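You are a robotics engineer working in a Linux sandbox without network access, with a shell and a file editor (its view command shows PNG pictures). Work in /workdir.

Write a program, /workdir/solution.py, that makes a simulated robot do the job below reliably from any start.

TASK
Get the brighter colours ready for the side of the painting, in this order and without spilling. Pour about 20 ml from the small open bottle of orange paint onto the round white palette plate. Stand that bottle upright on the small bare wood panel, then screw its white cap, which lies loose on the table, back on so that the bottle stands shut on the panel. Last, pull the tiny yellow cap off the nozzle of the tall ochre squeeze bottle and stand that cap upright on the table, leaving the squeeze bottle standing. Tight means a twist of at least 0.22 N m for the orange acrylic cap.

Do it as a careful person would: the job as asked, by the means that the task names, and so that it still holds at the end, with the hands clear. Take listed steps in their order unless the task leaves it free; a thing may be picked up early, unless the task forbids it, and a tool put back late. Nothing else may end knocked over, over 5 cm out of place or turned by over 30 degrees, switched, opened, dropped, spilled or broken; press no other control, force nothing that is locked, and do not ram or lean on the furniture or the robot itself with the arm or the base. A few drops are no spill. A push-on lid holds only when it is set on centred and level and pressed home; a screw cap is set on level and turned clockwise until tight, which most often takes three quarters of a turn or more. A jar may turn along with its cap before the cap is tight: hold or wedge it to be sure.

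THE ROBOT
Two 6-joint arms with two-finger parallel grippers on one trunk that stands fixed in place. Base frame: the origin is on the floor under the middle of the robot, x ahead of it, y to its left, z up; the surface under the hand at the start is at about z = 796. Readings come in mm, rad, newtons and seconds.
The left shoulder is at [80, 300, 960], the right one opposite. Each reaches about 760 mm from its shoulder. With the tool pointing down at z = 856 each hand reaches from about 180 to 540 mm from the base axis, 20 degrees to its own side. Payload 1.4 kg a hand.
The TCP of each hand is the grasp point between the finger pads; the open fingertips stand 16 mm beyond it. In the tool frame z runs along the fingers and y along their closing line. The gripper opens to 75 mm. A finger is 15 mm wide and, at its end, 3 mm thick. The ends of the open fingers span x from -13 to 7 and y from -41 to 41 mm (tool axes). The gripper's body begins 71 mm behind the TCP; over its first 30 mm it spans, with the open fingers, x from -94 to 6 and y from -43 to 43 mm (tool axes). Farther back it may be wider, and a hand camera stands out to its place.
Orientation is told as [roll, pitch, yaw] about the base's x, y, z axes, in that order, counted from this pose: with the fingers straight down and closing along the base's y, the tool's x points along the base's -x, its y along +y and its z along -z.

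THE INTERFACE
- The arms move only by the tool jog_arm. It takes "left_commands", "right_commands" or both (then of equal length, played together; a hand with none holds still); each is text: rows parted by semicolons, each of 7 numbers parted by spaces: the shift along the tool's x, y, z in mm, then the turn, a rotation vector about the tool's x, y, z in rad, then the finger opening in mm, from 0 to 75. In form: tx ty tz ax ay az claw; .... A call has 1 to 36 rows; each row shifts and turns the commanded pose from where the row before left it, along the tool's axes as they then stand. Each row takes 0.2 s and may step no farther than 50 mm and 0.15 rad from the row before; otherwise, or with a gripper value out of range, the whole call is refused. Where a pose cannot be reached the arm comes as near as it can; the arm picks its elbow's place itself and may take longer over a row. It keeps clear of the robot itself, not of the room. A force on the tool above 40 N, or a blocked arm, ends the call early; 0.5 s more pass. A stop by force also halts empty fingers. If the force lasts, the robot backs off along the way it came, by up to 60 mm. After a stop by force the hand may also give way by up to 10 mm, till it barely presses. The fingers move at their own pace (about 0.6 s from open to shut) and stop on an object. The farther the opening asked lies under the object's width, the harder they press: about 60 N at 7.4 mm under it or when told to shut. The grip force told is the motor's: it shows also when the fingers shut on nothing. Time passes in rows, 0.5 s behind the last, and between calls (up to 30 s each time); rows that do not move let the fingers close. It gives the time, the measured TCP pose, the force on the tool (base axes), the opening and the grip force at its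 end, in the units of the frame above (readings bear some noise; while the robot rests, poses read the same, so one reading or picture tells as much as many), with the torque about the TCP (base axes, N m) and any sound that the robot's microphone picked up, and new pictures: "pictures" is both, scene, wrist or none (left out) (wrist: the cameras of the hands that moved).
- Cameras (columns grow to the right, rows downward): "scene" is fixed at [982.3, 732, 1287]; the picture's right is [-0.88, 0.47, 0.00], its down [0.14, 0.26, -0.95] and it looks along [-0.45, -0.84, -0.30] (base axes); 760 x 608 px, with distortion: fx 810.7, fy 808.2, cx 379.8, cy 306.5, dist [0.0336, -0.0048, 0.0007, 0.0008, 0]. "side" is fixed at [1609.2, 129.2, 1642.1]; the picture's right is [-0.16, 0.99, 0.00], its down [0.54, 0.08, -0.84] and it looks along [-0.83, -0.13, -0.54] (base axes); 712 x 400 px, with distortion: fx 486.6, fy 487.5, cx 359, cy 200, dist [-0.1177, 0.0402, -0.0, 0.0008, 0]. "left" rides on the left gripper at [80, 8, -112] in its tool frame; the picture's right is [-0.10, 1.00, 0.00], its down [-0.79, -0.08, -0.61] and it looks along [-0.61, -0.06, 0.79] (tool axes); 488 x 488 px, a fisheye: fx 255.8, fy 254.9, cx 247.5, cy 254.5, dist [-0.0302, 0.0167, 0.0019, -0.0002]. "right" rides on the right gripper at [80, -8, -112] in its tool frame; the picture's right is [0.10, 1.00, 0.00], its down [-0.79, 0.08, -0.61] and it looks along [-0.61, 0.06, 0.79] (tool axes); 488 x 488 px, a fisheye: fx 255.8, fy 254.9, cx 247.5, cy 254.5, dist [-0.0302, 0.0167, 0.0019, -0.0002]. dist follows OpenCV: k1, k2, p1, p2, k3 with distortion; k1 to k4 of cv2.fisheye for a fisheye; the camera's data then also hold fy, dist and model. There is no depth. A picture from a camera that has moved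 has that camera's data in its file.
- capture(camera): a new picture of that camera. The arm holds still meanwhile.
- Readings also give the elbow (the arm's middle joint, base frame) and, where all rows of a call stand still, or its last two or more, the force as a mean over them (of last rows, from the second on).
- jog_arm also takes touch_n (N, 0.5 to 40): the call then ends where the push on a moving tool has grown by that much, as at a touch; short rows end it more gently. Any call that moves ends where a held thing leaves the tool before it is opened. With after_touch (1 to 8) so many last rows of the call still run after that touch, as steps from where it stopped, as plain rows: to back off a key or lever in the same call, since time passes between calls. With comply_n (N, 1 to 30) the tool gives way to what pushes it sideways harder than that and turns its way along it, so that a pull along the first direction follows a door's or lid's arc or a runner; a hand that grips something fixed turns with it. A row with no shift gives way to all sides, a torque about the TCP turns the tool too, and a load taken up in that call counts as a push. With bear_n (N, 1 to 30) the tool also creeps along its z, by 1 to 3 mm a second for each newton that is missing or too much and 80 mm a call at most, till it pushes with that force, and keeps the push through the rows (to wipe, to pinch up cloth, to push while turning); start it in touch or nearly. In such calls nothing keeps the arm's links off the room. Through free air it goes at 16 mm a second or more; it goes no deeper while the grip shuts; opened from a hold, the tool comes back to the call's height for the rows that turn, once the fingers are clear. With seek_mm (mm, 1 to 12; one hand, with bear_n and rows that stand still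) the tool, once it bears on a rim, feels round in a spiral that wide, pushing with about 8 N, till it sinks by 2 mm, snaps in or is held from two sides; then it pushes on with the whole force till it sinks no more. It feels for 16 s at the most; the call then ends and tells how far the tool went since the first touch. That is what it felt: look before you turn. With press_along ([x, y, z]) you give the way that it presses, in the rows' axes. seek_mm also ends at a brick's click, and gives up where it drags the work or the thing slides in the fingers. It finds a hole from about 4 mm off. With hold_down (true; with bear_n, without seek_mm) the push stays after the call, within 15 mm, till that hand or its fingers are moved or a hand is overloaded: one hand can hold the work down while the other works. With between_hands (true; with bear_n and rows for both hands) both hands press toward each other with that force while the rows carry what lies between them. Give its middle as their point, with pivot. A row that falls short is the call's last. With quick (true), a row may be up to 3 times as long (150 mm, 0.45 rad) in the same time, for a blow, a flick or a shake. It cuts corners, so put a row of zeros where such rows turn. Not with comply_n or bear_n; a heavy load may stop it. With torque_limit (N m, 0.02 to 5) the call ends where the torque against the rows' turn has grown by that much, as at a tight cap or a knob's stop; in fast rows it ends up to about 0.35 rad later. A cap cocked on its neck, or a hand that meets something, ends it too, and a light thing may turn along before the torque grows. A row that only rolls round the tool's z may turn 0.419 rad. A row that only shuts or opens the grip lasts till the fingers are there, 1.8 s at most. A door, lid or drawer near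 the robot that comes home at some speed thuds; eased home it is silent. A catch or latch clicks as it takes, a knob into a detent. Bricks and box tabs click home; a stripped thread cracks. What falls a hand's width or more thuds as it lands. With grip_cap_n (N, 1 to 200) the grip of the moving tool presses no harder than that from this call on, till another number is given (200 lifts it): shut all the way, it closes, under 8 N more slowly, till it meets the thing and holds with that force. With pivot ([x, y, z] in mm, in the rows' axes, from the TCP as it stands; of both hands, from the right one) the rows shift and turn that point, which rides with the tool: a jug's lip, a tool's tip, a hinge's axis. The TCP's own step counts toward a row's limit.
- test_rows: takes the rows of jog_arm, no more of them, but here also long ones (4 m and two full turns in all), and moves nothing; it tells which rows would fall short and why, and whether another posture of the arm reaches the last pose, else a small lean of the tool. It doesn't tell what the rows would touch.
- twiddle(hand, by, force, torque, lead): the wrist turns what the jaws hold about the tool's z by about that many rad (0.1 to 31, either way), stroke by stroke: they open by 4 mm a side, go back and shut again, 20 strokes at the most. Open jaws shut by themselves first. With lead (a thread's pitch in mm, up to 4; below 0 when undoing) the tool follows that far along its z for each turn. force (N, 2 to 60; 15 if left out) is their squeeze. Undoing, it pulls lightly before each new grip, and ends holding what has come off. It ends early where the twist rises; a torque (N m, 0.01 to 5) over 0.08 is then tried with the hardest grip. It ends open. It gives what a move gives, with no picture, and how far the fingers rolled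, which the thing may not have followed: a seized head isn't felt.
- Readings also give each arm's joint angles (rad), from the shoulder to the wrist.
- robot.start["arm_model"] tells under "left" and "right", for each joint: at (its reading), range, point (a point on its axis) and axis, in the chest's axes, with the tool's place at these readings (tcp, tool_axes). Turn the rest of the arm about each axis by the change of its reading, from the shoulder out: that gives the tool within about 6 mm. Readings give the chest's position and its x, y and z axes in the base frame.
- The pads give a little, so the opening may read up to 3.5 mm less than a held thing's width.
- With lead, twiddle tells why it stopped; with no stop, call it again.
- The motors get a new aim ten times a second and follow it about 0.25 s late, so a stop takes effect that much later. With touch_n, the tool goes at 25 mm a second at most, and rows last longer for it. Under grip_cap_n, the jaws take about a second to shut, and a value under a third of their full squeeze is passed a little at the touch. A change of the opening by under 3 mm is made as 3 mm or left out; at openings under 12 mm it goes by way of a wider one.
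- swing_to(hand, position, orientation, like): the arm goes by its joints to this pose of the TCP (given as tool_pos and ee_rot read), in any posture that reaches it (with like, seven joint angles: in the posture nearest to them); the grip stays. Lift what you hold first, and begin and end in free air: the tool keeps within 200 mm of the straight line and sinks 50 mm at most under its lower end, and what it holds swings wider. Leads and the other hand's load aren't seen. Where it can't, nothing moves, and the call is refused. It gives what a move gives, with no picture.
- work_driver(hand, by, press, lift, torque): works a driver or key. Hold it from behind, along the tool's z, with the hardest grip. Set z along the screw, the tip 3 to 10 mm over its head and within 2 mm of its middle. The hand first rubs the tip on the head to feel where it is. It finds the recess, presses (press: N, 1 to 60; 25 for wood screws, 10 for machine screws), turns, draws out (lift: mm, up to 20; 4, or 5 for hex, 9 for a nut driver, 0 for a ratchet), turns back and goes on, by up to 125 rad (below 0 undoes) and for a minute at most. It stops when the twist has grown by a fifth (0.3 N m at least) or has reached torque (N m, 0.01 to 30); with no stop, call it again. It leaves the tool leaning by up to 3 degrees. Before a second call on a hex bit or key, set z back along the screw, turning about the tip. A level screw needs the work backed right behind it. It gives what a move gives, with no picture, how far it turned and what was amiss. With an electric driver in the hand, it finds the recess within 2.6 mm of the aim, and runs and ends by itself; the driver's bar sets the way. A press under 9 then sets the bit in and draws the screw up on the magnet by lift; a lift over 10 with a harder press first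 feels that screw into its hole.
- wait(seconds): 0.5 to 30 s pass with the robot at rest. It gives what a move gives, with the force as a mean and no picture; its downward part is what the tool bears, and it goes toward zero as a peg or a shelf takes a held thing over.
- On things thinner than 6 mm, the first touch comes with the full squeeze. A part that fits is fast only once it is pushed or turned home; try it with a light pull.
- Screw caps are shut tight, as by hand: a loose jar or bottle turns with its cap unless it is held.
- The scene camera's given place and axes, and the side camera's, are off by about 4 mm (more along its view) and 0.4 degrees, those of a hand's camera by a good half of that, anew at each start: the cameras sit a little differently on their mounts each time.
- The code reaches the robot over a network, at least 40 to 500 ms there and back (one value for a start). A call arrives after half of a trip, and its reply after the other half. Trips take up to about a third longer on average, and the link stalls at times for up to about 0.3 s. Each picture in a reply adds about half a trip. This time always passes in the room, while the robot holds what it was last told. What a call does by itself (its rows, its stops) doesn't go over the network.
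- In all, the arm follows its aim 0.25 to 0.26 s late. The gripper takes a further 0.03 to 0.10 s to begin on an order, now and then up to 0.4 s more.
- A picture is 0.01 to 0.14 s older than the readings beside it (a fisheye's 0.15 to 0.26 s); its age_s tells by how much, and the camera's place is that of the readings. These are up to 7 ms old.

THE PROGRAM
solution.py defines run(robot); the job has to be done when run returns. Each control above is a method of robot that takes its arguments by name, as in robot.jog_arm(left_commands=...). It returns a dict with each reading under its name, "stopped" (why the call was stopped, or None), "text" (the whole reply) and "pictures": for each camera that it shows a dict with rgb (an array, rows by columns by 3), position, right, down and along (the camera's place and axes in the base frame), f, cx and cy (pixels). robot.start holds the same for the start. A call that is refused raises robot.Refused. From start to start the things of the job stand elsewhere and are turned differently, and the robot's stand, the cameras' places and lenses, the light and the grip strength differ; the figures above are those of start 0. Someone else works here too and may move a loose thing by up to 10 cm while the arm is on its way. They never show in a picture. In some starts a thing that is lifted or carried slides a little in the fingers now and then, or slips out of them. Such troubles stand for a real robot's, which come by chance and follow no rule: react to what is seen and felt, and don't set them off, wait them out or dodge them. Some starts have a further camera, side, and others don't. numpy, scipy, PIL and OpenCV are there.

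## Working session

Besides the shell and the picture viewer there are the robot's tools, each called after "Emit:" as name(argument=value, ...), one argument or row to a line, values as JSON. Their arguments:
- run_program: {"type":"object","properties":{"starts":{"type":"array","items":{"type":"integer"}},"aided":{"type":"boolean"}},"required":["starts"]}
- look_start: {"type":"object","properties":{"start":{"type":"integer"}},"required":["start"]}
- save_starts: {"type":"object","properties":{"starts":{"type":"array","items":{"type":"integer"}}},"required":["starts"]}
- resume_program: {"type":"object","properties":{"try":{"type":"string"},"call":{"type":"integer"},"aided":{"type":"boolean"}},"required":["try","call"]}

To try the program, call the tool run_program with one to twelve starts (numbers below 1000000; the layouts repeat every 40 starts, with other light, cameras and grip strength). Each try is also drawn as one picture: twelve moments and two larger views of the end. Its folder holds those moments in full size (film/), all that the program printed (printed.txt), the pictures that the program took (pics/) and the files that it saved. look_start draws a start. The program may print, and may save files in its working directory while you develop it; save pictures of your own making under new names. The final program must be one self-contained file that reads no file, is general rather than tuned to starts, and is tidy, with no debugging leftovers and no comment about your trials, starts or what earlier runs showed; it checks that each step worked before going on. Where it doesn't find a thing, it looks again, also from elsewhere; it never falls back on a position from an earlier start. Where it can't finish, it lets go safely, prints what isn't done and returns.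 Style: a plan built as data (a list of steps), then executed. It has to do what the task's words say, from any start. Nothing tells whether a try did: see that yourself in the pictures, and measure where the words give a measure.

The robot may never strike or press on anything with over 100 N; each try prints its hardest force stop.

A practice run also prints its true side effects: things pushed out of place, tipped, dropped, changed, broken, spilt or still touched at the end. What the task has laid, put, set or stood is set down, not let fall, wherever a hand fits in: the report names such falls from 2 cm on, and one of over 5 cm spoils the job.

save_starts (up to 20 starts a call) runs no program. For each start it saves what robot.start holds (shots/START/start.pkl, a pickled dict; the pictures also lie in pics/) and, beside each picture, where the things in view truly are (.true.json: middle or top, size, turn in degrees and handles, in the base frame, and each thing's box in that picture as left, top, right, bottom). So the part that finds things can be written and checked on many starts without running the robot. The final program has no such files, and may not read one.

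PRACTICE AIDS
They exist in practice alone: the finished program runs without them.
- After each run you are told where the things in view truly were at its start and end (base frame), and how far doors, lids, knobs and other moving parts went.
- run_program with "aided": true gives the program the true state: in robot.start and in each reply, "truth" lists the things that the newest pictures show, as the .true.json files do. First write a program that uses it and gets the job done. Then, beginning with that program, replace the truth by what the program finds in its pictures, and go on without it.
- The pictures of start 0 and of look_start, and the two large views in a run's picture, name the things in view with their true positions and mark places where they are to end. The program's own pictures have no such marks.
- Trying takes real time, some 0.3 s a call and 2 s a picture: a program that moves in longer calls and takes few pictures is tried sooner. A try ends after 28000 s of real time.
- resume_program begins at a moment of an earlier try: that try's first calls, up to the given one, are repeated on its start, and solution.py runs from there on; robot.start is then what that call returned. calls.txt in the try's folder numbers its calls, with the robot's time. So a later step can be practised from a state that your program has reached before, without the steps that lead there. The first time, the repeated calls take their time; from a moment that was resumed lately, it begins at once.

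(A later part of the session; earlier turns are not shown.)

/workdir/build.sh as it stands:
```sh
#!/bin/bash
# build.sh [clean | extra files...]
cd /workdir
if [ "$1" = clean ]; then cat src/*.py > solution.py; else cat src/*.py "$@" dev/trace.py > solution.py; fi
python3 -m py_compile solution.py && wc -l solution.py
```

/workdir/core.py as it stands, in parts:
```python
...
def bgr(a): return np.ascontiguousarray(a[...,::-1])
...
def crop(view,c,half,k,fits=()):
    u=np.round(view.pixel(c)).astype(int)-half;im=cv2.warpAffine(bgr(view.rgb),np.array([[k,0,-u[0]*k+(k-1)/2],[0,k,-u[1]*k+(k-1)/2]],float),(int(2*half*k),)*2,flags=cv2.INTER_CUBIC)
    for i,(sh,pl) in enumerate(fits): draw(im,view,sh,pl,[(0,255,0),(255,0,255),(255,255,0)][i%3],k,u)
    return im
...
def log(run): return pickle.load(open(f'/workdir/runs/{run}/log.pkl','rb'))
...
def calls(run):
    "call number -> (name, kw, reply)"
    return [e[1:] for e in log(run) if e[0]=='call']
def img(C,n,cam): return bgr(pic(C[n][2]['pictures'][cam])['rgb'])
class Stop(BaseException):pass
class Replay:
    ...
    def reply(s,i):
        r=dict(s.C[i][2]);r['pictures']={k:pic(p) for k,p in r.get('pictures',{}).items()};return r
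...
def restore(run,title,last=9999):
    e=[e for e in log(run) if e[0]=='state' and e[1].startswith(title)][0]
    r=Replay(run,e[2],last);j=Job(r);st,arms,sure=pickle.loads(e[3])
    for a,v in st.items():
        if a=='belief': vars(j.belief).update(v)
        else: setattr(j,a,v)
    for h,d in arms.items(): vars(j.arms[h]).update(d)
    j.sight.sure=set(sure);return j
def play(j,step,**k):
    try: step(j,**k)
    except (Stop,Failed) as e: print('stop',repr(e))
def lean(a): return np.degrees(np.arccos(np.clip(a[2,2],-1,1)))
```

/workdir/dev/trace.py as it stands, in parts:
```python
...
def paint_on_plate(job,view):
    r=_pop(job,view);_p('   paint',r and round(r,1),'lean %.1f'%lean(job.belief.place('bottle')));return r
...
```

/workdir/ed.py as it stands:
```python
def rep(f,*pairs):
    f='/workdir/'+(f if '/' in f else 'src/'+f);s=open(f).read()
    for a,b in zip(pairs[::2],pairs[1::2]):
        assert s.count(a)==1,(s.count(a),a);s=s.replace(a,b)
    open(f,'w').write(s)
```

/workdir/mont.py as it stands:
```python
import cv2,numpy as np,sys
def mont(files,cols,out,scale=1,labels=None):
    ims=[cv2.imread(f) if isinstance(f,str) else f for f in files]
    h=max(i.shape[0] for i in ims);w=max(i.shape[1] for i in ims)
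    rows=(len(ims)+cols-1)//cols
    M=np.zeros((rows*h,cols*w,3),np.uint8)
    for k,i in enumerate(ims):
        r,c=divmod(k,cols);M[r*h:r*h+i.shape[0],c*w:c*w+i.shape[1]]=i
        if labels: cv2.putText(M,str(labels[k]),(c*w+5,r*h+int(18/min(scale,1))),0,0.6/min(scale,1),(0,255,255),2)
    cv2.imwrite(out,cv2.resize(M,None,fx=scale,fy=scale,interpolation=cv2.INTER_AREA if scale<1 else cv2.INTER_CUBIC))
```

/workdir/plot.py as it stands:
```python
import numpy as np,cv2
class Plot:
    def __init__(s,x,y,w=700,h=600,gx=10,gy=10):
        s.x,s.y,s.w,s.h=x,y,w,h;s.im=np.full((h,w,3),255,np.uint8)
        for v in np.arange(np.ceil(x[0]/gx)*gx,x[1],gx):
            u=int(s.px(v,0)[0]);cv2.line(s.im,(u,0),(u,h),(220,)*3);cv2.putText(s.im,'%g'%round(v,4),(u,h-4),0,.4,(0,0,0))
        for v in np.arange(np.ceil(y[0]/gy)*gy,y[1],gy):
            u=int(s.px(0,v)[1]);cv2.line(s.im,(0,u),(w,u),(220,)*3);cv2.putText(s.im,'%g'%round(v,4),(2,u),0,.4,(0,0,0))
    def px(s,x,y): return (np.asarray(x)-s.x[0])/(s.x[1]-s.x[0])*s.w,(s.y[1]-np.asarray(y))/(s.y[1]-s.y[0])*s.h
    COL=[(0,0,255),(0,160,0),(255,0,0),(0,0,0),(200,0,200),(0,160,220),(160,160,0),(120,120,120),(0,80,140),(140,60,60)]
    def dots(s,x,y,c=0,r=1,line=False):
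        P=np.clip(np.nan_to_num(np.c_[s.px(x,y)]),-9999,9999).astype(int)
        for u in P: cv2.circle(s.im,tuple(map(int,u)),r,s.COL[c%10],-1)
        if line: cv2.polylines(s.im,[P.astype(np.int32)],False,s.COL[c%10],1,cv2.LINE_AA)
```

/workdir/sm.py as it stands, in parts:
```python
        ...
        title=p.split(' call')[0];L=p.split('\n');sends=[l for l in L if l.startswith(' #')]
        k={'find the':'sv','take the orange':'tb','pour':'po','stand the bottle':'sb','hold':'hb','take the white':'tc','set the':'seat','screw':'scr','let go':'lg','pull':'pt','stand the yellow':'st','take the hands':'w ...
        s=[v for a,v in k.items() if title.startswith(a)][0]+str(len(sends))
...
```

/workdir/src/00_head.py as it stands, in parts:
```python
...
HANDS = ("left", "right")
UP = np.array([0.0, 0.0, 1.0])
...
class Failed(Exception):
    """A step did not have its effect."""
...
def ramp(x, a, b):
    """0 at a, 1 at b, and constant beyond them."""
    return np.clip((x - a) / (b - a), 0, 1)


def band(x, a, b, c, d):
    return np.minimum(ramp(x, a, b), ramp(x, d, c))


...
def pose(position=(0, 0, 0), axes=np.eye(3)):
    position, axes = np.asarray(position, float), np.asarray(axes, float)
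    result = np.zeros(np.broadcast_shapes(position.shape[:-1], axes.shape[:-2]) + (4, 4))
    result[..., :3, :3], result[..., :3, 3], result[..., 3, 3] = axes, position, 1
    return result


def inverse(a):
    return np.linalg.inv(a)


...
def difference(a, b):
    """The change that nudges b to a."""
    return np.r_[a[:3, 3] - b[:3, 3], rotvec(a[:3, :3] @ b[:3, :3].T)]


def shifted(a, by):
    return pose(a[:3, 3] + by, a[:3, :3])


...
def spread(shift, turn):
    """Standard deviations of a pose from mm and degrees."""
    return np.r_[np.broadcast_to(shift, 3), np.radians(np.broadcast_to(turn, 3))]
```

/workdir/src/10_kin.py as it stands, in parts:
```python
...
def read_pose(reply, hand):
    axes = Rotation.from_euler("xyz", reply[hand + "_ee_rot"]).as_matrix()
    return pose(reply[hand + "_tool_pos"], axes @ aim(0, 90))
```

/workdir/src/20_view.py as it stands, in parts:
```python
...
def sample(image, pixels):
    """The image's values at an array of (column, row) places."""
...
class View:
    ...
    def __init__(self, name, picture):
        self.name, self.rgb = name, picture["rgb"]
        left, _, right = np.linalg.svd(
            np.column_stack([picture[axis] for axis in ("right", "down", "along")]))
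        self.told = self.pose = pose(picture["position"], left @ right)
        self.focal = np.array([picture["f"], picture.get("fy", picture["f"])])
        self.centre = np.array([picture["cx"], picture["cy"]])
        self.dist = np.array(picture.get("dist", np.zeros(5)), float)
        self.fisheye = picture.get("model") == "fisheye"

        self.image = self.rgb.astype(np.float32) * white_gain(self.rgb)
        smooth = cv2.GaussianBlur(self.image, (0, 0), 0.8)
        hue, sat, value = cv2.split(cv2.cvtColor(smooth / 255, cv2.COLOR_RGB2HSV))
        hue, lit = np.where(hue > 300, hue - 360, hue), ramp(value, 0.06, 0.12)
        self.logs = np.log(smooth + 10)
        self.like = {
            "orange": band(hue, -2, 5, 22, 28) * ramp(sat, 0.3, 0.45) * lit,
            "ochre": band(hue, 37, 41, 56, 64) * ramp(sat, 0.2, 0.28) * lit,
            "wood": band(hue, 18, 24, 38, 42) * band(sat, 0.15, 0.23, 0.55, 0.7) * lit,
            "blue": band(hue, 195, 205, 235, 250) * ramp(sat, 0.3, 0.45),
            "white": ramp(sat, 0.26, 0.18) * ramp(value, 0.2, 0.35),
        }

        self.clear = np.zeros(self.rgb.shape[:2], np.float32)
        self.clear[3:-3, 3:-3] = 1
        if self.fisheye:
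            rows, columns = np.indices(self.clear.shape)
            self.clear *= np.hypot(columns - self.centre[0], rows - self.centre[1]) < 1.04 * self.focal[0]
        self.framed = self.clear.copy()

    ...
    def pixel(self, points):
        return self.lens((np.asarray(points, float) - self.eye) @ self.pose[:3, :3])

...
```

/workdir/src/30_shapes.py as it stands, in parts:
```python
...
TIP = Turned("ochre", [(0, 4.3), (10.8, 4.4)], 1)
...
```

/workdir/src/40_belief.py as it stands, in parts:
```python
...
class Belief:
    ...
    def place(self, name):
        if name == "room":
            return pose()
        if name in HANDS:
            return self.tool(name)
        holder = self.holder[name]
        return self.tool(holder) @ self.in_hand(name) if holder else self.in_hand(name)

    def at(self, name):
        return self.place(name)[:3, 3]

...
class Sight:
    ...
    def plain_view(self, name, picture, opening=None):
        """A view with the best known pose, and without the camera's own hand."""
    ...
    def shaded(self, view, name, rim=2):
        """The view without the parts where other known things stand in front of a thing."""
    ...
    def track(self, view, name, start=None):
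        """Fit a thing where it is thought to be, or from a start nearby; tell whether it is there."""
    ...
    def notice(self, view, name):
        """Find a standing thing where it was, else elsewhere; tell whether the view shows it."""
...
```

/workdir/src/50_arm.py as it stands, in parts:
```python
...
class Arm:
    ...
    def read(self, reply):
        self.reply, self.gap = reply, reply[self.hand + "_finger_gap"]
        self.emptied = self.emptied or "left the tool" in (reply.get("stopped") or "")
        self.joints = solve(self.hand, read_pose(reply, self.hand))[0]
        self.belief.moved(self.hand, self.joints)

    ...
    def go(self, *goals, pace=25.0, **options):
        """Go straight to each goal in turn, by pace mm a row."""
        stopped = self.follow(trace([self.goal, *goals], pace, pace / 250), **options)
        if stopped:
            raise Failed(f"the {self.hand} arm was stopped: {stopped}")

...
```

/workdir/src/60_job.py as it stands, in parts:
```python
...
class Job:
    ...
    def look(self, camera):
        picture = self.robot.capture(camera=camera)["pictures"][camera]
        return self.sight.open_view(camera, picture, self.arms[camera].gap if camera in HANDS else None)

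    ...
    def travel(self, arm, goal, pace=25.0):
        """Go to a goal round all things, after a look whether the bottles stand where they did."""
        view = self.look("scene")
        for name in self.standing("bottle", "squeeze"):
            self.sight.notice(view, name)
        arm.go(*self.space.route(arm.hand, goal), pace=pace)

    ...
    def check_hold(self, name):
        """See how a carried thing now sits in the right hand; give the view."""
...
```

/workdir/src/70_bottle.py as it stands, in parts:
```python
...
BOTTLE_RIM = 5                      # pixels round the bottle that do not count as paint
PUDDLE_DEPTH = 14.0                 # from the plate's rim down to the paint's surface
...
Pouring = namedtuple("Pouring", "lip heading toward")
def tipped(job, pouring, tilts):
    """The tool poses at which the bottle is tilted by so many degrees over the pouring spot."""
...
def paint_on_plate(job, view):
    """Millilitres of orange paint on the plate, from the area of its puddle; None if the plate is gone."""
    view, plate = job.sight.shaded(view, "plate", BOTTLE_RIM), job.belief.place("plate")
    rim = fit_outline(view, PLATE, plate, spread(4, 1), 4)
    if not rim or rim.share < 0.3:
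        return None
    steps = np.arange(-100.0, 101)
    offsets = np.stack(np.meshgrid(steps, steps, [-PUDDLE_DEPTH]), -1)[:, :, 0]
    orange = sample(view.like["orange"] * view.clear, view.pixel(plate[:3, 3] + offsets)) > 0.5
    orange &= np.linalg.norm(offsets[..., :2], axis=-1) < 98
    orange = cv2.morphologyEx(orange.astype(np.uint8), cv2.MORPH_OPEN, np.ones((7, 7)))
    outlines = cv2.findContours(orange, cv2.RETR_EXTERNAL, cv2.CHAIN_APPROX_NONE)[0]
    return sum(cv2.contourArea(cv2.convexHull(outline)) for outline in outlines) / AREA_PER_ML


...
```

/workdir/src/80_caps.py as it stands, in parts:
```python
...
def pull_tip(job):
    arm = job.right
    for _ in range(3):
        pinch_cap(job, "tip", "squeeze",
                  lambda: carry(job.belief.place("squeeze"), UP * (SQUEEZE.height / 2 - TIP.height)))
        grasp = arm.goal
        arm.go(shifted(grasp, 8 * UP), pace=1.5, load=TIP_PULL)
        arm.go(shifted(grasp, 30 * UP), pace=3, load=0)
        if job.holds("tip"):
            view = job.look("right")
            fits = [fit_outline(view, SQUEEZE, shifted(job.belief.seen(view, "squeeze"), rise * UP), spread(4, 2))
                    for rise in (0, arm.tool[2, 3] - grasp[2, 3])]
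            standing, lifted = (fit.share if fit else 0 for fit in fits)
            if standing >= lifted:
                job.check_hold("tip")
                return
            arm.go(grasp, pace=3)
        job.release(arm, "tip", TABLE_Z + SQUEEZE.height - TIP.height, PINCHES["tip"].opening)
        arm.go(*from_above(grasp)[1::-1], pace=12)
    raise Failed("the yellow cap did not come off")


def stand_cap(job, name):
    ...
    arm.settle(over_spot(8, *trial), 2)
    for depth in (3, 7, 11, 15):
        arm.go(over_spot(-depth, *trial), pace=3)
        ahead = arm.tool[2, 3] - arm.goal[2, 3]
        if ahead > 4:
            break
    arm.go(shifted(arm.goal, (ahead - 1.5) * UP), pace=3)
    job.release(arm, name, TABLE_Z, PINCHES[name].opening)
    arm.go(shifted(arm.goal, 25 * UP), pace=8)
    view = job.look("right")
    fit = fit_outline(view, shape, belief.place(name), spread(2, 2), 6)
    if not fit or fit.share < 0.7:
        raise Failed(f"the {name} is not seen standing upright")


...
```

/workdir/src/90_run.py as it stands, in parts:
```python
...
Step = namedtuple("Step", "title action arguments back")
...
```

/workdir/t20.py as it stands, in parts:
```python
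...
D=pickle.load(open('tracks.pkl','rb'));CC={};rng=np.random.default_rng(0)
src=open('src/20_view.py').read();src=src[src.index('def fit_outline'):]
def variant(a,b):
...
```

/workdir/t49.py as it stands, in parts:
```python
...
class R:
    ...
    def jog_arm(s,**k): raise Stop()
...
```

```bash
cd /workdir; python3 sm.py 028 | cut -c1-420; cat > t61.py <<'E'
"last look at the stood tip"
from core import *
ims=[]
for d in sorted(sum([glob.glob(f'/workdir/runs/{p}*/log.pkl') for p in sys.argv[1:]],[])):
    run=d.split('/')[-2]
    try: j=restore(run,'stand the yellow')
    except IndexError: continue
    last=[];fo=fit_outline
    def spy(view,shape,guess,slack,reach=5.):
        f=fo(view,shape,guess,slack,reach);last[:]=[view,guess,f];return f
    fit_outline=spy
    play(j,stand_cap,name='tip');fit_outline=fo
    v,g,f=last;print(run,'%.2f'%f.share,(f.pose[:3,3]-g[:3,3]).round(1),'%.0f'%lean(f.pose))
    im=crop(v,g[:3,3],28,4,[(TIP,g),(TIP,f.pose)]);cv2.putText(im,run[9:]+' %.2f'%f.share,(2,14),0,.5,(0,0,255),1);ims.append(im)
ims+=[0*ims[0]]*(-len(ims)%6);cv2.imwrite('v/a.png',np.vstack([np.hstack(ims[i:i+6]) for i in range(0,len(ims),6)]))
E
python3 t61.py 028
```

```text
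start320 sv4 | tb5 | po26 [1.3 3.5 5.9 8.5 11.6 15.3 18.5 16.3 21.5 17.3 21.0 20.3 @80.9] | sb7 N:pan,pan | hb5 | tc6 | seat10 taps0 | scr48 str8 Mz[0.1,0.1,0.3,0.4,0.0,0.4,0.7] | lg3 N:bot | pt19 | st9 FAILED | st0 FAILED | st0 FAILED | st0 FAILED | st0 FAILED | st2 FAILED
start321 sv4 | tb5 | po24 N:pla [1.0 5.3 9.5 13.9 18.2 21.4 @87.6] | sb7 N:pan | hb5 | tc8 | seat7 taps0 | scr37 str6 Mz[0.1,0.1,0.1,0.1,-0.1,0.5,0.7] | lg3 | pt8 | st9 | w2
start325 sv4 | tb7 | po24 N:pla [1.8 5.3 9.2 13.3 17.4 20.2 @87.1] | sb7 N:pan | hb16 R:lef,bot,bot,bot,bot N:bot P:bot,bot | tc15 | seat22 taps3 | scr70 str13 Mz[0.1,0.1,0.4,0.3,-0.0,0.4,0.8] | lg3 | pt16 | st9 | w2
start327 sv4 R:pan,pan | tb5 | po25 N:pla [1.3 4.8 8.0 12.8 17.0 19.5 @85.7] | sb9 R:bot N:pan,pan P:pan,bot | hb8 | tc9 | seat7 taps0 | scr37 str6 Mz[0.1,0.1,0.1,0.3,-0.1,0.5,0.7] | lg3 | pt6 | st9 | w2
start329 sv4 | tb7 | po21 N:pla [0.9 4.0 7.2 11.0 15.7 19.6 @84.6] | sb7 N:pan | hb7 | tc7 | seat10 taps0 | scr52 str9 Mz[0.1,0.1,0.5,0.3,0.4,0.4,0.7] | lg3 | pt16 | st9 | w2
start330 sv4 | tb5 | po23 N:pla [0.8 4.2 7.5 10.9 14.6 18.8 21.5 @86.4] | sb8 N:pan | hb8 | tc7 | seat7 taps0 | scr53 str8 Mz[0.4,0.6,0.5,0.4,0.4,0.5,0.7] | lg3 | pt6 | st9 | w2
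start332 sv4 | tb5 | po20 R:pla N:pla [2.4 5.4 8.7 12.3 16.3 20.3 @82.7] | sb7 N:pan | hb6 | tc12 | seat9 taps0 | scr36 str6 Mz[0.1,0.1,0.3,0.3,0.1,0.4,0.7] | lg3 | pt6 | st9 | w2
start333 sv4 | tb5 | po20 N:pla [4.1 8.0 12.2 15.7 18.4 19.6 @80.9] | sb7 N:pan | hb5 | tc8 | seat10 taps1 | scr46 str8 Mz[0.1,0.1,0.4,0.4,-0.1,0.4,0.7] | lg3 | pt16 | st9 | w2
start337 sv4 | tb5 | po23 [1.6 4.2 7.5 10.7 14.1 17.5 20.0 @85.7] | sb11 N:pan,pan,pan P:pan,pan,bot | hb7 | tc6 | seat6 taps0 | scr50 str8 Mz[0.1,0.1,0.4,0.4,-0.0,0.5,0.7] | lg3 | pt10 | st9 | w2
start338 sv4 | tb5 | po20 R:bot N:pla [0.7 2.8 5.6 8.1 12.0 16.1 18.2 @81.7] | sb7 N:pan,pan P:bot | hb11 | tc8 | seat13 taps1 | scr39 str6 Mz[-0.1,0.4,0.6,0.4,0.3,0.4,0.7] | lg3 | pt21 N:squ | st9 | w2
start339 sv4 | tb5 | po23 N:pla [1.5 4.1 7.2 10.7 14.3 18.1 21.5 @86.7] | sb7 N:pan | hb5 | tc5 | seat14 taps1 | scr44 str8 Mz[0.1,0.1,0.0,0.1,-0.0,0.4,0.7] | lg3 | pt17 | st9 | w2
start344 sv4 | tb5 | po26 N:pla [1.7 4.5 8.2 12.4 16.4 19.3 @88.4] | sb10 N:pan | hb5 | tc5 | seat13 taps1 | scr71 str10 Mz[0.1,0.4,0.4,0.4,0.4,0.5,0.7] | lg3 | pt19 N:squ | st9 | w2
stop Failed('the tip is not seen standing upright')Traceback (most recent call last):
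  File "/workdir/t61.py", line 13, in <module>
    v,g,f=last;print(run,'%.2f'%f.share,(f.pose[:3,3]-g[:3,3]).round(1),'%.0f'%lean(f.pose))
    ^^^^^
ValueError: not enough values to unpack (expected 3, got 0)
```

View /workdir/v/a.png

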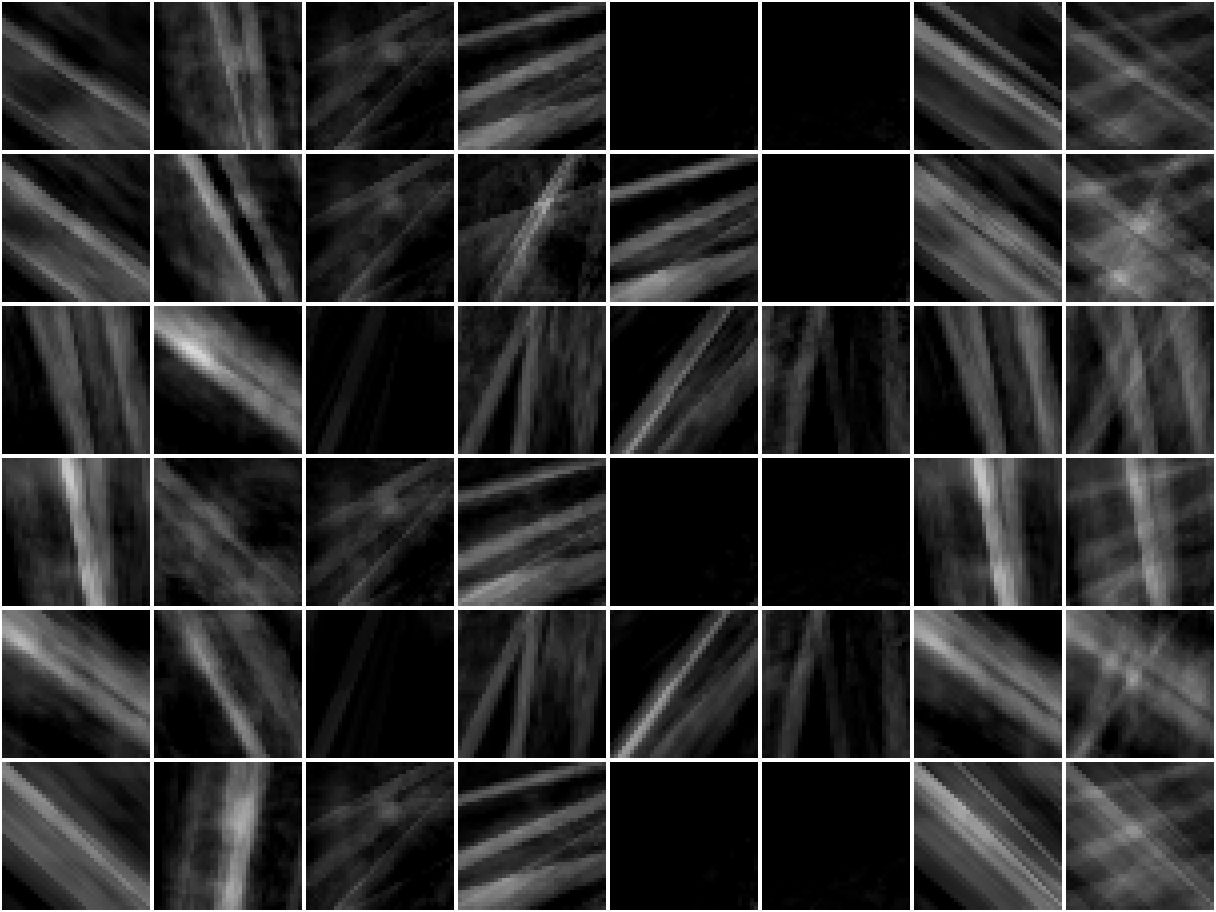

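```bash
cd /workdir && sed -i 's/^from core import \*/import core\nfrom core import */; s/^    fit_outline=spy/    core.fit_outline=spy/; s/;fit_outline=fo/;core.fit_outline=fo/' t61.py && python3 t61.py 028 024_start202
```

```text
stop Stop((176, 'jog_arm'))
024_start202 0.95 [0.6 0.4 0.2] 2
stop Failed('the tip is not seen standing upright')
028_start320 0.67 [ 1.5 -0.4 -1.6] 2
028_start321 0.94 [ 2.4  3.4 -2.9] 3
028_start325 1.00 [ 1.5  1.2 -3.8] 3
stop Stop((182, 'jog_arm'))
028_start327 0.88 [-21.5 -19.3  -8.2] 0
stop Stop((209, 'jog_arm'))
028_start329 0.86 [ -7.2 -12.1  -4.6] 4
028_start330 1.00 [ 0.9  0.3 -0.4] 1
028_start332 1.00 [-0.2  2.1 -4.3] 3
028_start333 1.00 [ 0.8 -0.4 -0.4] 1
028_start337 0.92 [ 0.9  1.6 -1.5] 1
028_start338 1.00 [-0.1  0.4 -2.1] 1
stop Stop((200, 'jog_arm'))
028_start339 0.95 [-3.8 -1.8 -2.9] 1
028_start344 0.90 [ 2.5 -2.6 -3.7] 3
```

View /workdir/v/a.png

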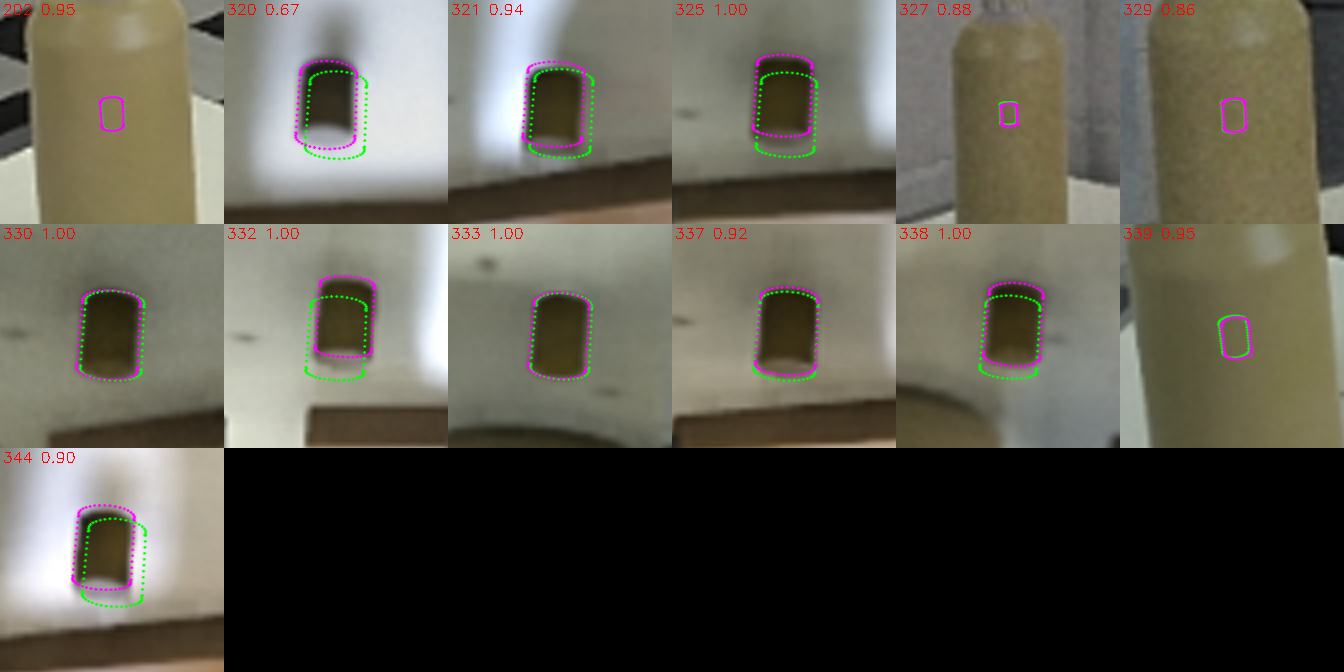

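```bash
cd /workdir && cat > t62.py <<'E'
"pour pictures with masks"
import core
from core import *
run=sys.argv[1];j=restore(run,'pour');ims=[];pop=paint_on_plate
S=[e for e in log(run) if e[0]=='state'];b=S[3][2];r=j.robot
while r.n<b:
    name,kw,rep=r.C[r.n+1]
    if name=='jog_arm':
        j.right.read(r.jog_arm())
        if kw.get('pictures')!='wrist': continue
        v=j.sight.plain_view('right',j.right.reply['pictures']['right'],j.right.gap)
    elif name=='wait': r.wait();continue
    elif kw['camera']=='scene': r.capture();continue
    else:
        v=j.check_hold('bottle');j.sight.track(v,'plate') if len(ims)<3 else 0
    ml=pop(j,v);w=j.sight.shaded(v,'plate',BOTTLE_RIM)
    steps=np.arange(-130.,131);off=np.stack(np.meshgrid(steps,steps,[-PUDDLE_DEPTH]),-1)[:,:,0];px=w.pixel(j.belief.at('plate')+off)
    im=bgr(sample(w.rgb,px));m=(sample(w.like['orange']*w.clear,px)>.5).astype(np.uint8)
    cv2.drawContours(im,cv2.findContours(m,cv2.RETR_LIST,1)[0],-1,(0,255,0),1);cv2.drawContours(im,cv2.findContours((sample(w.clear,px)<.5).astype(np.uint8),cv2.RETR_LIST,1)[0],-1,(255,0,0),1)
    cv2.putText(im,'%d %s l%.1f t%.0f'%(r.n,ml and round(ml,1),lean(j.belief.place('bottle')),r.C[r.n][2]['time']),(2,14),0,.5,(0,0,255),1);ims.append(im)
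ims=ims[-12:];ims+=[0*ims[0]]*(-len(ims)%6);cv2.imwrite('v/a.png',np.vstack([np.hstack(ims[i:i+6]) for i in range(0,len(ims),6)]))
E
python3 t62.py 028_start320; awk '/^== hold the/,/^-- err/' runs/028_start325/trace.txt | cut -c1-170 | sed 's/cmd-q.*off/off/' | head -70
```

```text
== hold the bottle with the left hand call 71
   fuse #72 scene bottle share 0.97 n 127 [ 1.  -9.6 -0.1  0.3 -0.6  0. ] 
   fuse #72 scene squeeze share 0.90 n 131 [ -8.  -13.4  -3.8  -0.4   0.1  -0. ] 
   route [[400.0, -270.0, 1080.0]]
 #73 r t 129.0 tcp [ 399.6 -268.3 1079.4] off [ 0.4 -1.7  0.6  0.9 -0.1  0.6]
   fuse #74 right right share 0.99 n 117 [ 0.  -0.   0.  -0.  -0.1 -0.1] 
   fuse #74 right room share 0.31 n 145 [ 0.   0.   0.   0.6  1.8 -0.3] 
   fuse #75 scene bottle share 0.95 n 124 [-0.  -0.8  0.2  0.4 -0.6  0. ] 
   fuse #75 scene squeeze share 0.89 n 130 [ -8.6 -14.5  -4.2  -0.2   0.   -0. ] 
   route [[481.0, -147.0, 920.0]]
 #76 l t 134.9 tcp [ 480.8 -145.8  918.9] off [ 0.2 -1.4  1.2 -0.2 -0.1 -0.4]
   fuse #77 left left share 1.00 n 118 [-0.5  0.2  1.  -0.3  0.1 -0. ] 
   fuse #77 left room share 0.38 n 121 [ 0.   0.   0.   3.1  4.4 -0.2] 
   fuse #77 left bottle share 0.96 n 129 [32.1 -5.3 -1.1  0.9  0.6 -0. ] 
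 #78 l t 137.4 tcp [ 500.2 -148.7  909.7] off [-16.9   1.1  10.5  -1.9  -2.5  -0.
 #79 l t 139.0 tcp [ 486.9 -146.5  915.5] off [-3.6 -1.1  4.7 -0.6 -1.1  0.1]
   fuse #80 left left share 1.00 n 118 [-0.2  0.5  0.4 -0.2  0.1  0.1] 
   fuse #80 left room share 0.33 n 95 [ 0.  -0.   0.   1.   1.2 -2.4] 
   fuse #80 left bottle share 0.96 n 127 [ 4.  -4.7  4.6  0.7 -0.1  0. ] 
 #81 l t 141.4 tcp [ 489.5 -173.3  893.6] off [-3.4  0.4 -0.4 -0.4 -0.7  0.3]
   fuse #82 left left share 1.00 n 118 [-0.2  0.2  0.2 -0.2  0.   0.1] 
   fuse #82 left room share 0.33 n 101 [ 0.   0.   0.  -0.9 -0.1 -0.3] 
   fuse #82 left bottle share 0.97 n 126 [ 0.6 -4.2  1.2  0.9  0.1  0. ] 
 #83 l t 143.9 tcp [ 492.9 -224.4  888.3] off [-2.4  1.5 -3.2 -0.1 -0.5  0.4]
   fuse #84 left left share 1.00 n 118 [-0.6  0.7 -3.3 -0.1  0.2  0.1] REJECTED
   fuse #84 left room share 0.33 n 96 [-0.   0.  -0.   1.2  1.3 -1.9] 
   fuse #84 left bottle share 0.97 n 120 [ -2.6  -2.  -11.    0.9   0.7   0. ] REJECTED
   fuse #84 left bottle share 0.97 n 120 [ -2.6  -2.  -11.    0.9   0.7   0. ] REJECTED
   put bottle [ 488.7 -232.   871.5] {}
   fuse #84 left bottle share 0.97 n 120 [-0.   0.1 -5.8  1.   0.7 -0. ] 
 #85 l t 146.5 tcp [ 488.3 -224.1  872.5] off [-0.  -1.3  5.  -0.5 -0.3  0.1]
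 #86 l t 148.1 tcp [ 488.2 -224.2  874.6] off [ 0.1 -1.3  2.9 -0.3 -0.3  0.1]
 #87 l t 149.7 tcp [ 487.8 -225.8  880.2] off [ 0.5  0.3 -2.7  0.2  0.4  0.2]
 #88 l t 151.2 tcp [ 488.6 -226.4  880.3] off [-0.3  0.9 -2.8  0.1  0.2  0.1]
   fuse #89 left left share 1.00 n 118 [-0.4 -0.   0.5 -0.3  0.   0.1] 
   fuse #89 left room share 0.33 n 100 [ 0.   0.  -0.  -0.2 -1.  -2. ] 
   notice #89 left bottle no [(np.float64(0.17), [498.0, -253.0]), (np.float64(0.0), [490.0, -294.0])]
 #90 l t 154.6 tcp [ 477.9 -141.7  897.4] off [ 5.5 -3.4 13.8 -1.4 -1.7  0.9]
   fuse #91 left left share 1.00 n 118 [-0.1  0.4  0.4 -0.3 -0.   0.1] 
   fuse #91 left room share 0.41 n 113 [ 0.  -0.   0.  -0.4 -0.3  3.1] REJECTED
   fuse #91 left bottle share 0.98 n 128 [ 8.9  3.6 12.2  0.6  0.1 -0. ] REJECTED
   fuse #91 left bottle share 0.98 n 128 [ 8.9  3.7 12.2  0.6  0.1 -0. ] REJECTED
   put bottle [ 498.  -236.8  871.5] {}
   fuse #91 left bottle share 0.98 n 128 [-0.4  7.9  9.8  0.6  0.1 -0. ] 
   fuse #92 scene bottle share 0.96 n 126 [-6.2 -1.6  2.  -0.  -0.7  0.2] 
   fuse #92 scene squeeze share 0.91 n 131 [ -8.2 -14.2  -4.2  -0.2   0.    0. ] 
   route [[463.0, -154.0, 919.0]]
 #93 l t 157.9 tcp [ 464.1 -152.8  916.7] off [-1.2 -0.9  2.  -0.1 -0.1  0.5]
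   fuse #94 left left share 1.00 n 118 [-0.4  0.3  0.3 -0.2 -0.1  0. ] 
   fuse #94 left room share 0.31 n 94 [ 0.   0.   0.   0.  -0.3  2.6] 
   fuse #94 left bottle share 0.95 n 124 [-3.1 -9.  -4.1  0.7  0.   0. ] 
 #95 l t 160.2 tcp [ 467.8 -180.1  892.1] off [-0.6 -0.3  0.4 -0.3 -0.3  0.1]
   fuse #96 left left share 1.00 n 118 [-0.3  0.1  0.3 -0.3 -0.1  0. ] 
   fuse #96 left room share 0.36 n 115 [ 0.  -0.   0.   2.6  0.1  0.5] REJECTED
   fuse #96 left bottle share 0.96 n 125 [ 0.8 -5.7  0.7  1.  -0.   0.1] 
 #97 l t 162.9 tcp [ 486.9 -226.1  883.5] off [ 1.1 -0.6  0.9 -0.2 -0.2 -0. ]
   fuse #98 left left share 1.00 n 118 [-0.5  0.4 -0.1 -0.3 -0.1  0. ] 
   fuse #98 left room share 0.39 n 99 [ 0.   0.   0.   1.4 -0.3 -2.2] REJECTED
   fuse #98 left bottle share 0.92 n 110 [-0.5 -4.6  2.4  1.4 -0.2  0.2] 
 #99 l t 165.0 tcp [ 487.7 -228.4  885.6] off [ 0.   0.8 -1.3  0.  -0.1  0. ]
   fuse #100 left left share 1.00 n 118 [-0.2  0.1  0.2 -0.3 -0.  -0. ] 
   fuse #100 left room share 0.36 n 95 [ 0.   0.   0.   0.8 -0.4 -2.3] 
   fuse #100 left bottle share 0.92 n 109 [ 0.7 -2.2  1.4  0.8  0.2  0.3] 
 #101 l t 167.4 tcp [ 488.1 -227.3  884.6] cmd-q [-0.1  0.3 -0.3  0.2  0.1  0. ] gap 47.5 F [-3.2, 3.8, 0.4] M [-0.08, -0.07, -0.06] {'grip_cap_n': 45} 
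-- err  | 50s l[-0.6 -1.5  0.5 -1.4 -0.2  0.9] r[ 0.6 -0.1  0.2  2.2 -2.9  3.2]Traceback (most recent call last):
  File "/workdir/t62.py", line 20, in <module>
    cv2.putText(im,'%d %s l%.1f t%.0f'%(r.n,ml and round(ml,1),lean(j.belief.place('bottle')),r.C[r.n][2]['time']),(2,14),0,.5,(0,0,255),1);ims.append(im)
                                                                                              ~~~~~~~~~~~^^^^^^^^
KeyError: 'time'
```

View /workdir/v/a.png

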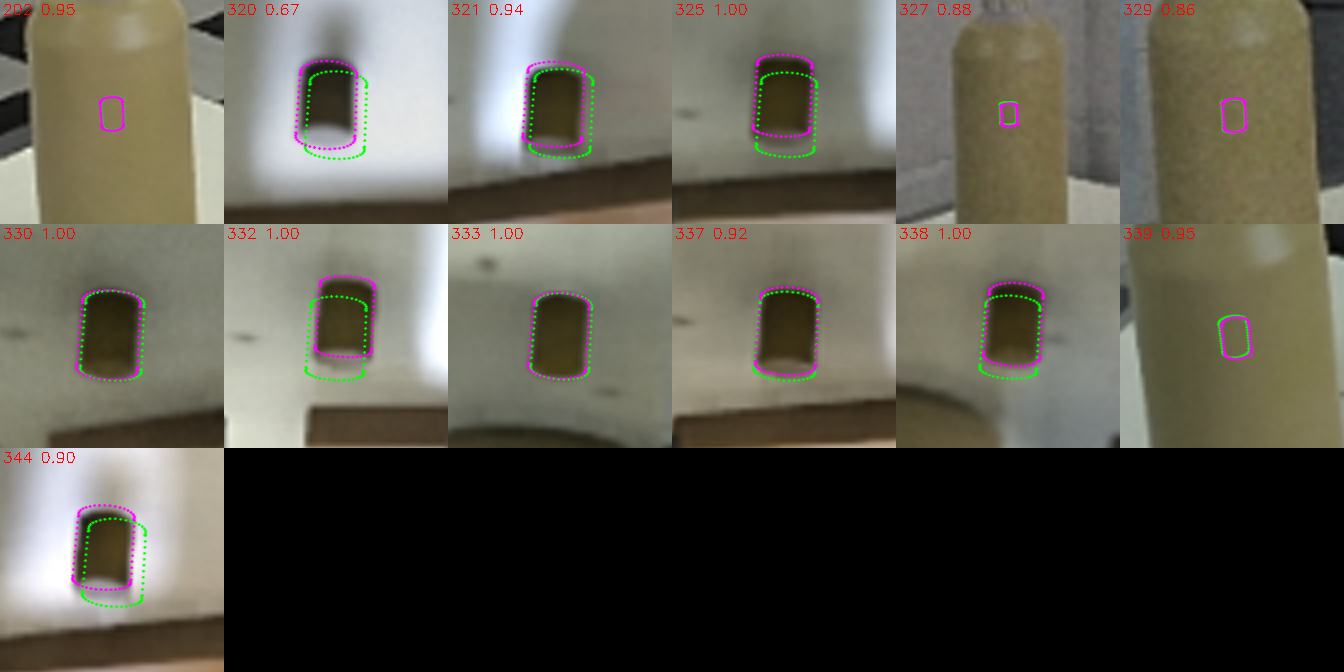

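```bash
cd /workdir && sed -i "s/r.C\[r.n\]\[2\]\['time'\]/j.right.reply['time']/" t62.py && python3 t62.py 028_start320; cat > t63.py <<'E'
from core import *
def told(p):
    l,_,r=np.linalg.svd(np.column_stack([p[a] for a in('right','down','along')]));return pose(p['position'],l@r)
A=[]
for d in sorted(glob.glob('/workdir/runs/02[458]_*/log.pkl')):
    run=d.split('/')[-2];C=calls(run);last=C[0][2];M={h:inverse(read_pose(last,h))@told(last['pictures'][h]) for h in HANDS}
    for n,(k,kw,r) in enumerate(C):
        if k=='capture':
            h=kw['camera']
            if h in HANDS:
                e=difference(told(r['pictures'][h]),read_pose(last,h)@M[h]);A.append((np.linalg.norm(e[:3]),np.degrees(np.linalg.norm(e[3:])),run[4:],n,h))
                keys=list(r)
        else: last=r
a=np.array([x[:2] for x in A]);print(len(a),keys,np.percentile(a,[50,90,99,99.8],axis=0).T)
for x in sorted(A)[-16:]: print('%.1f %.2f'%x[:2],*x[2:],end=' | ')
E
python3 t63.py
```

```text
1910 ['stopped', 'text', 'taken', 'pictures'] [[0.79 1.28 2.06 2.29]
 [0.1  0.17 0.24 0.28]]
2.1 0.10 start338 79 left | 2.1 0.08 start246 81 left | 2.1 0.07 start229 99 left | 2.1 0.22 start247 83 left | 2.1 0.29 start241 30 right | 2.2 0.06 start337 86 left | 2.2 0.10 start327 86 left | 2.2 0.13 start327 80 left | 2.3 0.17 start228 78 left | 2.3 0.20 start228 73 left | 2.3 0.13 start231 75 left | 2.3 0.06 start337 84 left | 2.3 0.15 start337 88 left | 2.4 0.17 start337 81 left | 2.8 0.36 start330 73 left | 2.9 0.39 start325 84 left | 
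```

View /workdir/v/a.png

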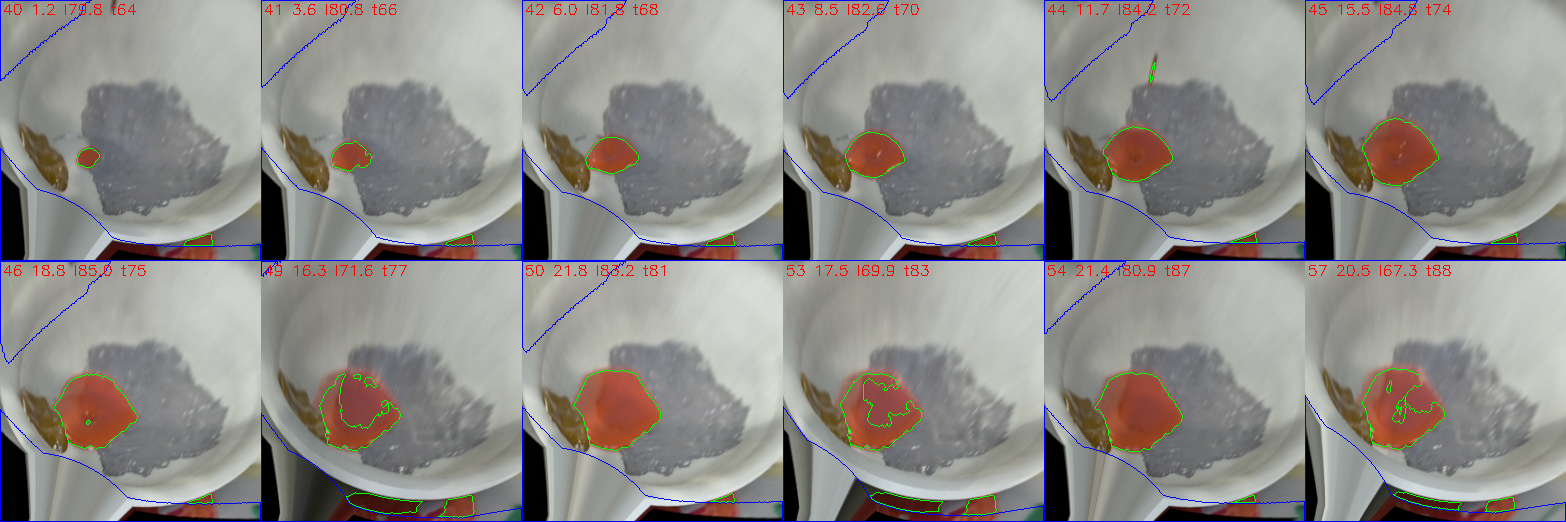

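```bash
cd /workdir && cat > t64.py <<'E'
"paint readings old/new mask for all runs"
import core,multiprocessing as mp
from core import *
def one(run):
    j=restore(run,'pour');S=[e for e in log(run) if e[0]=='state'];b=[e for e in S if e[1].startswith('stand the b')][0][2];r=j.robot;o=[];k=0
    while r.n<b:
        name,kw,rep=r.C[r.n+1]
        if name=='jog_arm':
            j.right.read(r.jog_arm())
            if kw.get('pictures')!='wrist': continue
            k=9;v=j.sight.plain_view('right',j.right.reply['pictures']['right'],j.right.gap)
        elif name=='wait': r.wait();continue
        elif kw['camera']!='right': r.capture();continue
        else:
            try: v=j.check_hold('bottle')
            except Failed: return run
            if not k: j.sight.notice(v,'plate');continue
        a=paint_on_plate(j,v)
        hue,sat,val=cv2.split(cv2.cvtColor(cv2.GaussianBlur(v.image,(0,0),.8)/255,cv2.COLOR_RGB2HSV));hue=np.where(hue>300,hue-360,hue)
        v.like['orange']=band(hue,-25,-15,22,28)*ramp(sat,.3,.45)*ramp(val,.06,.12);n=paint_on_plate(j,v)
        if a is not None:o.append((a,n))
    return run[9:]+' zero %.1f '%o[0][1]+' '.join('%.1f/%.1f'%x for x in o[-3:])
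runs=[d.split('/')[-2] for d in sorted(glob.glob('/workdir/runs/02[458]_*/log.pkl'))]
with mp.Pool(2) as p: print(' | '.join(p.map(one,runs,1)))
E
time timeout 570 python3 t64.py
```

```text
202 zero 0.0 11.6/11.6 15.8/15.8 18.4/18.5 | 218 zero 0.0 14.4/14.6 17.8/18.0 18.4/19.2 | 220 zero 0.0 12.9/12.9 16.5/16.5 18.6/19.1 | 223 zero 0.0 13.8/13.8 18.0/18.0 19.6/19.9 | 224 zero 0.0 15.6/15.6 18.5/18.5 19.3/19.3 | 226 zero 0.0 14.5/14.5 18.0/18.0 20.6/20.6 | 228 zero 0.0 13.1/13.1 17.1/17.1 19.9/20.0 | 229 zero 0.0 15.5/15.5 18.8/18.8 21.1/21.1 | 231 zero 0.0 13.4/13.4 17.4/17.4 20.6/20.6 | 234 zero 0.0 12.5/12.5 16.1/16.1 18.3/18.3 | 235 zero 0.0 12.2/12.2 16.4/16.4 19.8/19.8 | 239 zero 0.0 15.5/15.6 19.3/19.4 21.9/22.4 | 241 zero 0.0 12.8/12.8 16.2/16.2 18.8/18.8 | 242 zero 0.0 14.3/14.4 17.7/17.8 19.5/19.8 | 243 zero 0.0 12.8/12.8 16.2/16.2 19.1/19.1 | 246 zero 0.0 12.9/12.9 16.3/16.3 18.9/18.9 | 247 zero 0.0 12.2/12.2 16.0/16.0 19.4/19.4 | 252 zero 0.0 15.2/15.2 18.4/18.4 20.8/21.1 | 255 zero 0.0 13.4/13.4 17.3/17.3 20.5/20.5 | 264 zero 0.0 12.7/12.7 16.5/16.5 19.3/19.3 | 268 zero 0.0 11.2/11.2 15.5/15.5 18.8/18.8 | 276 zero 0.0 14.6/14.6 17.9/17.9 19.8/20.1 | 304 zero 0.0 12.0/12.0 15.8/15.8 18.4/18.4 | 320 zero 0.0 17.3/19.3 21.0/21.0 20.3/20.4 | 321 zero 0.0 13.9/13.9 18.2/18.2 21.4/21.4 | 325 zero 0.0 13.3/13.3 17.4/17.4 20.2/20.2 | 327 zero 0.0 12.8/12.8 17.0/17.0 19.5/19.5 | 329 zero 0.0 11.0/11.2 15.7/15.7 19.6/19.7 | 330 zero 0.0 14.6/14.7 18.8/18.8 21.5/21.9 | 332 zero 0.0 12.3/12.5 16.3/16.5 20.3/20.6 | 333 zero 0.0 15.7/15.7 18.4/18.4 19.6/19.7 | 337 zero 0.0 14.2/14.2 17.5/17.5 20.1/20.1 | 338 zero 0.0 12.0/12.0 16.1/16.1 18.2/18.5 | 339 zero 0.0 14.3/14.4 18.1/18.1 21.5/21.6 | 344 zero 0.0 12.4/12.4 16.4/16.4 19.3/19.3
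real	0m57.378s
user	1m47.285s
sys	0m3.189s
```

```bash
cd /workdir && python3 - <<'E'
from ed import rep
rep('20_view.py','''            "ochre": band''','''            "paint": band(hue, -25, -15, 22, 28) * ramp(sat, 0.3, 0.45) * lit,      # its sheen is pinkish
            "ochre": band''')
rep('70_bottle.py','view.like["orange"] * view.clear','view.like["paint"] * view.clear')
rep('80_caps.py','''    arm.go(shifted(arm.goal, 25 * UP), pace=8)
    view = job.look("right")
    fit = fit_outline(view, shape, belief.place(name), spread(2, 2), 6)
    if not fit or fit.share < 0.7:
        raise Failed(f"the {name} is not seen standing upright")
''','''    for _ in range(3):
        arm.go(shifted(arm.goal, 25 * UP), pace=8)
        fit = fit_outline(job.look("right"), shape, belief.place(name), spread(2, 2), 6)
        if fit and fit.share >= 0.7:
            return
    raise Failed(f"the {name} is not seen standing upright")
''')
E
cat dev/dump.py; grep -h -i "spil" runs/01[01]*/*.txt | head; ls runs/010_start1 runs/011_start1; grep -n "_pop\|shaded" dev/trace.py
```

```text
def dump(job):
    arm = job.right
    pouring = Pouring(np.array([560.0, -20, 900]), 25, -40)
    job.travel(arm, tipped(job, pouring, [0])[0], pace=15)
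    print("scene", [round(paint_area(job, job.look(c))) for c in job.fixed])
    arm.go(*tipped(job, pouring, range(0, 121, 5)), pace=15)
    job.robot.wait(seconds=30)
    print("tilt", lean(job.belief.place("bottle")))
PLAN = PLAN + [("dump", dump, {})]
runs/010_start1:
calls.txt
film
film.png
log.pkl
pics
printed.txt
solution.py
trace.txt

runs/011_start1:
calls.txt
film
film.png
log.pkl
pics
printed.txt
solution.py
trace.txt
73:_pop=paint_on_plate
75:    r=_pop(job,view);_p('   paint',r and round(r,1),'lean %.1f'%lean(job.belief.place('bottle')));return r
```

```bash
cd /workdir && cat > dev/dump.py <<'E'

def dump(job):
    arm = job.right
    pouring = Pouring(np.array([560.0, -20, 900]), 25, -40)
    job.travel(arm, tipped(job, pouring, [0])[0], pace=15)
    arm.go(*tipped(job, pouring, range(0, 121, 5)), pace=15)
    job.robot.wait(seconds=30)
    print("tilt", lean(job.belief.place("bottle")))
PLAN = PLAN[:3] + [Step("dump", dump, {}, 0)]
SETBACKS=1
E
./build.sh dev/dump.py
```

```text
1899 solution.py
```

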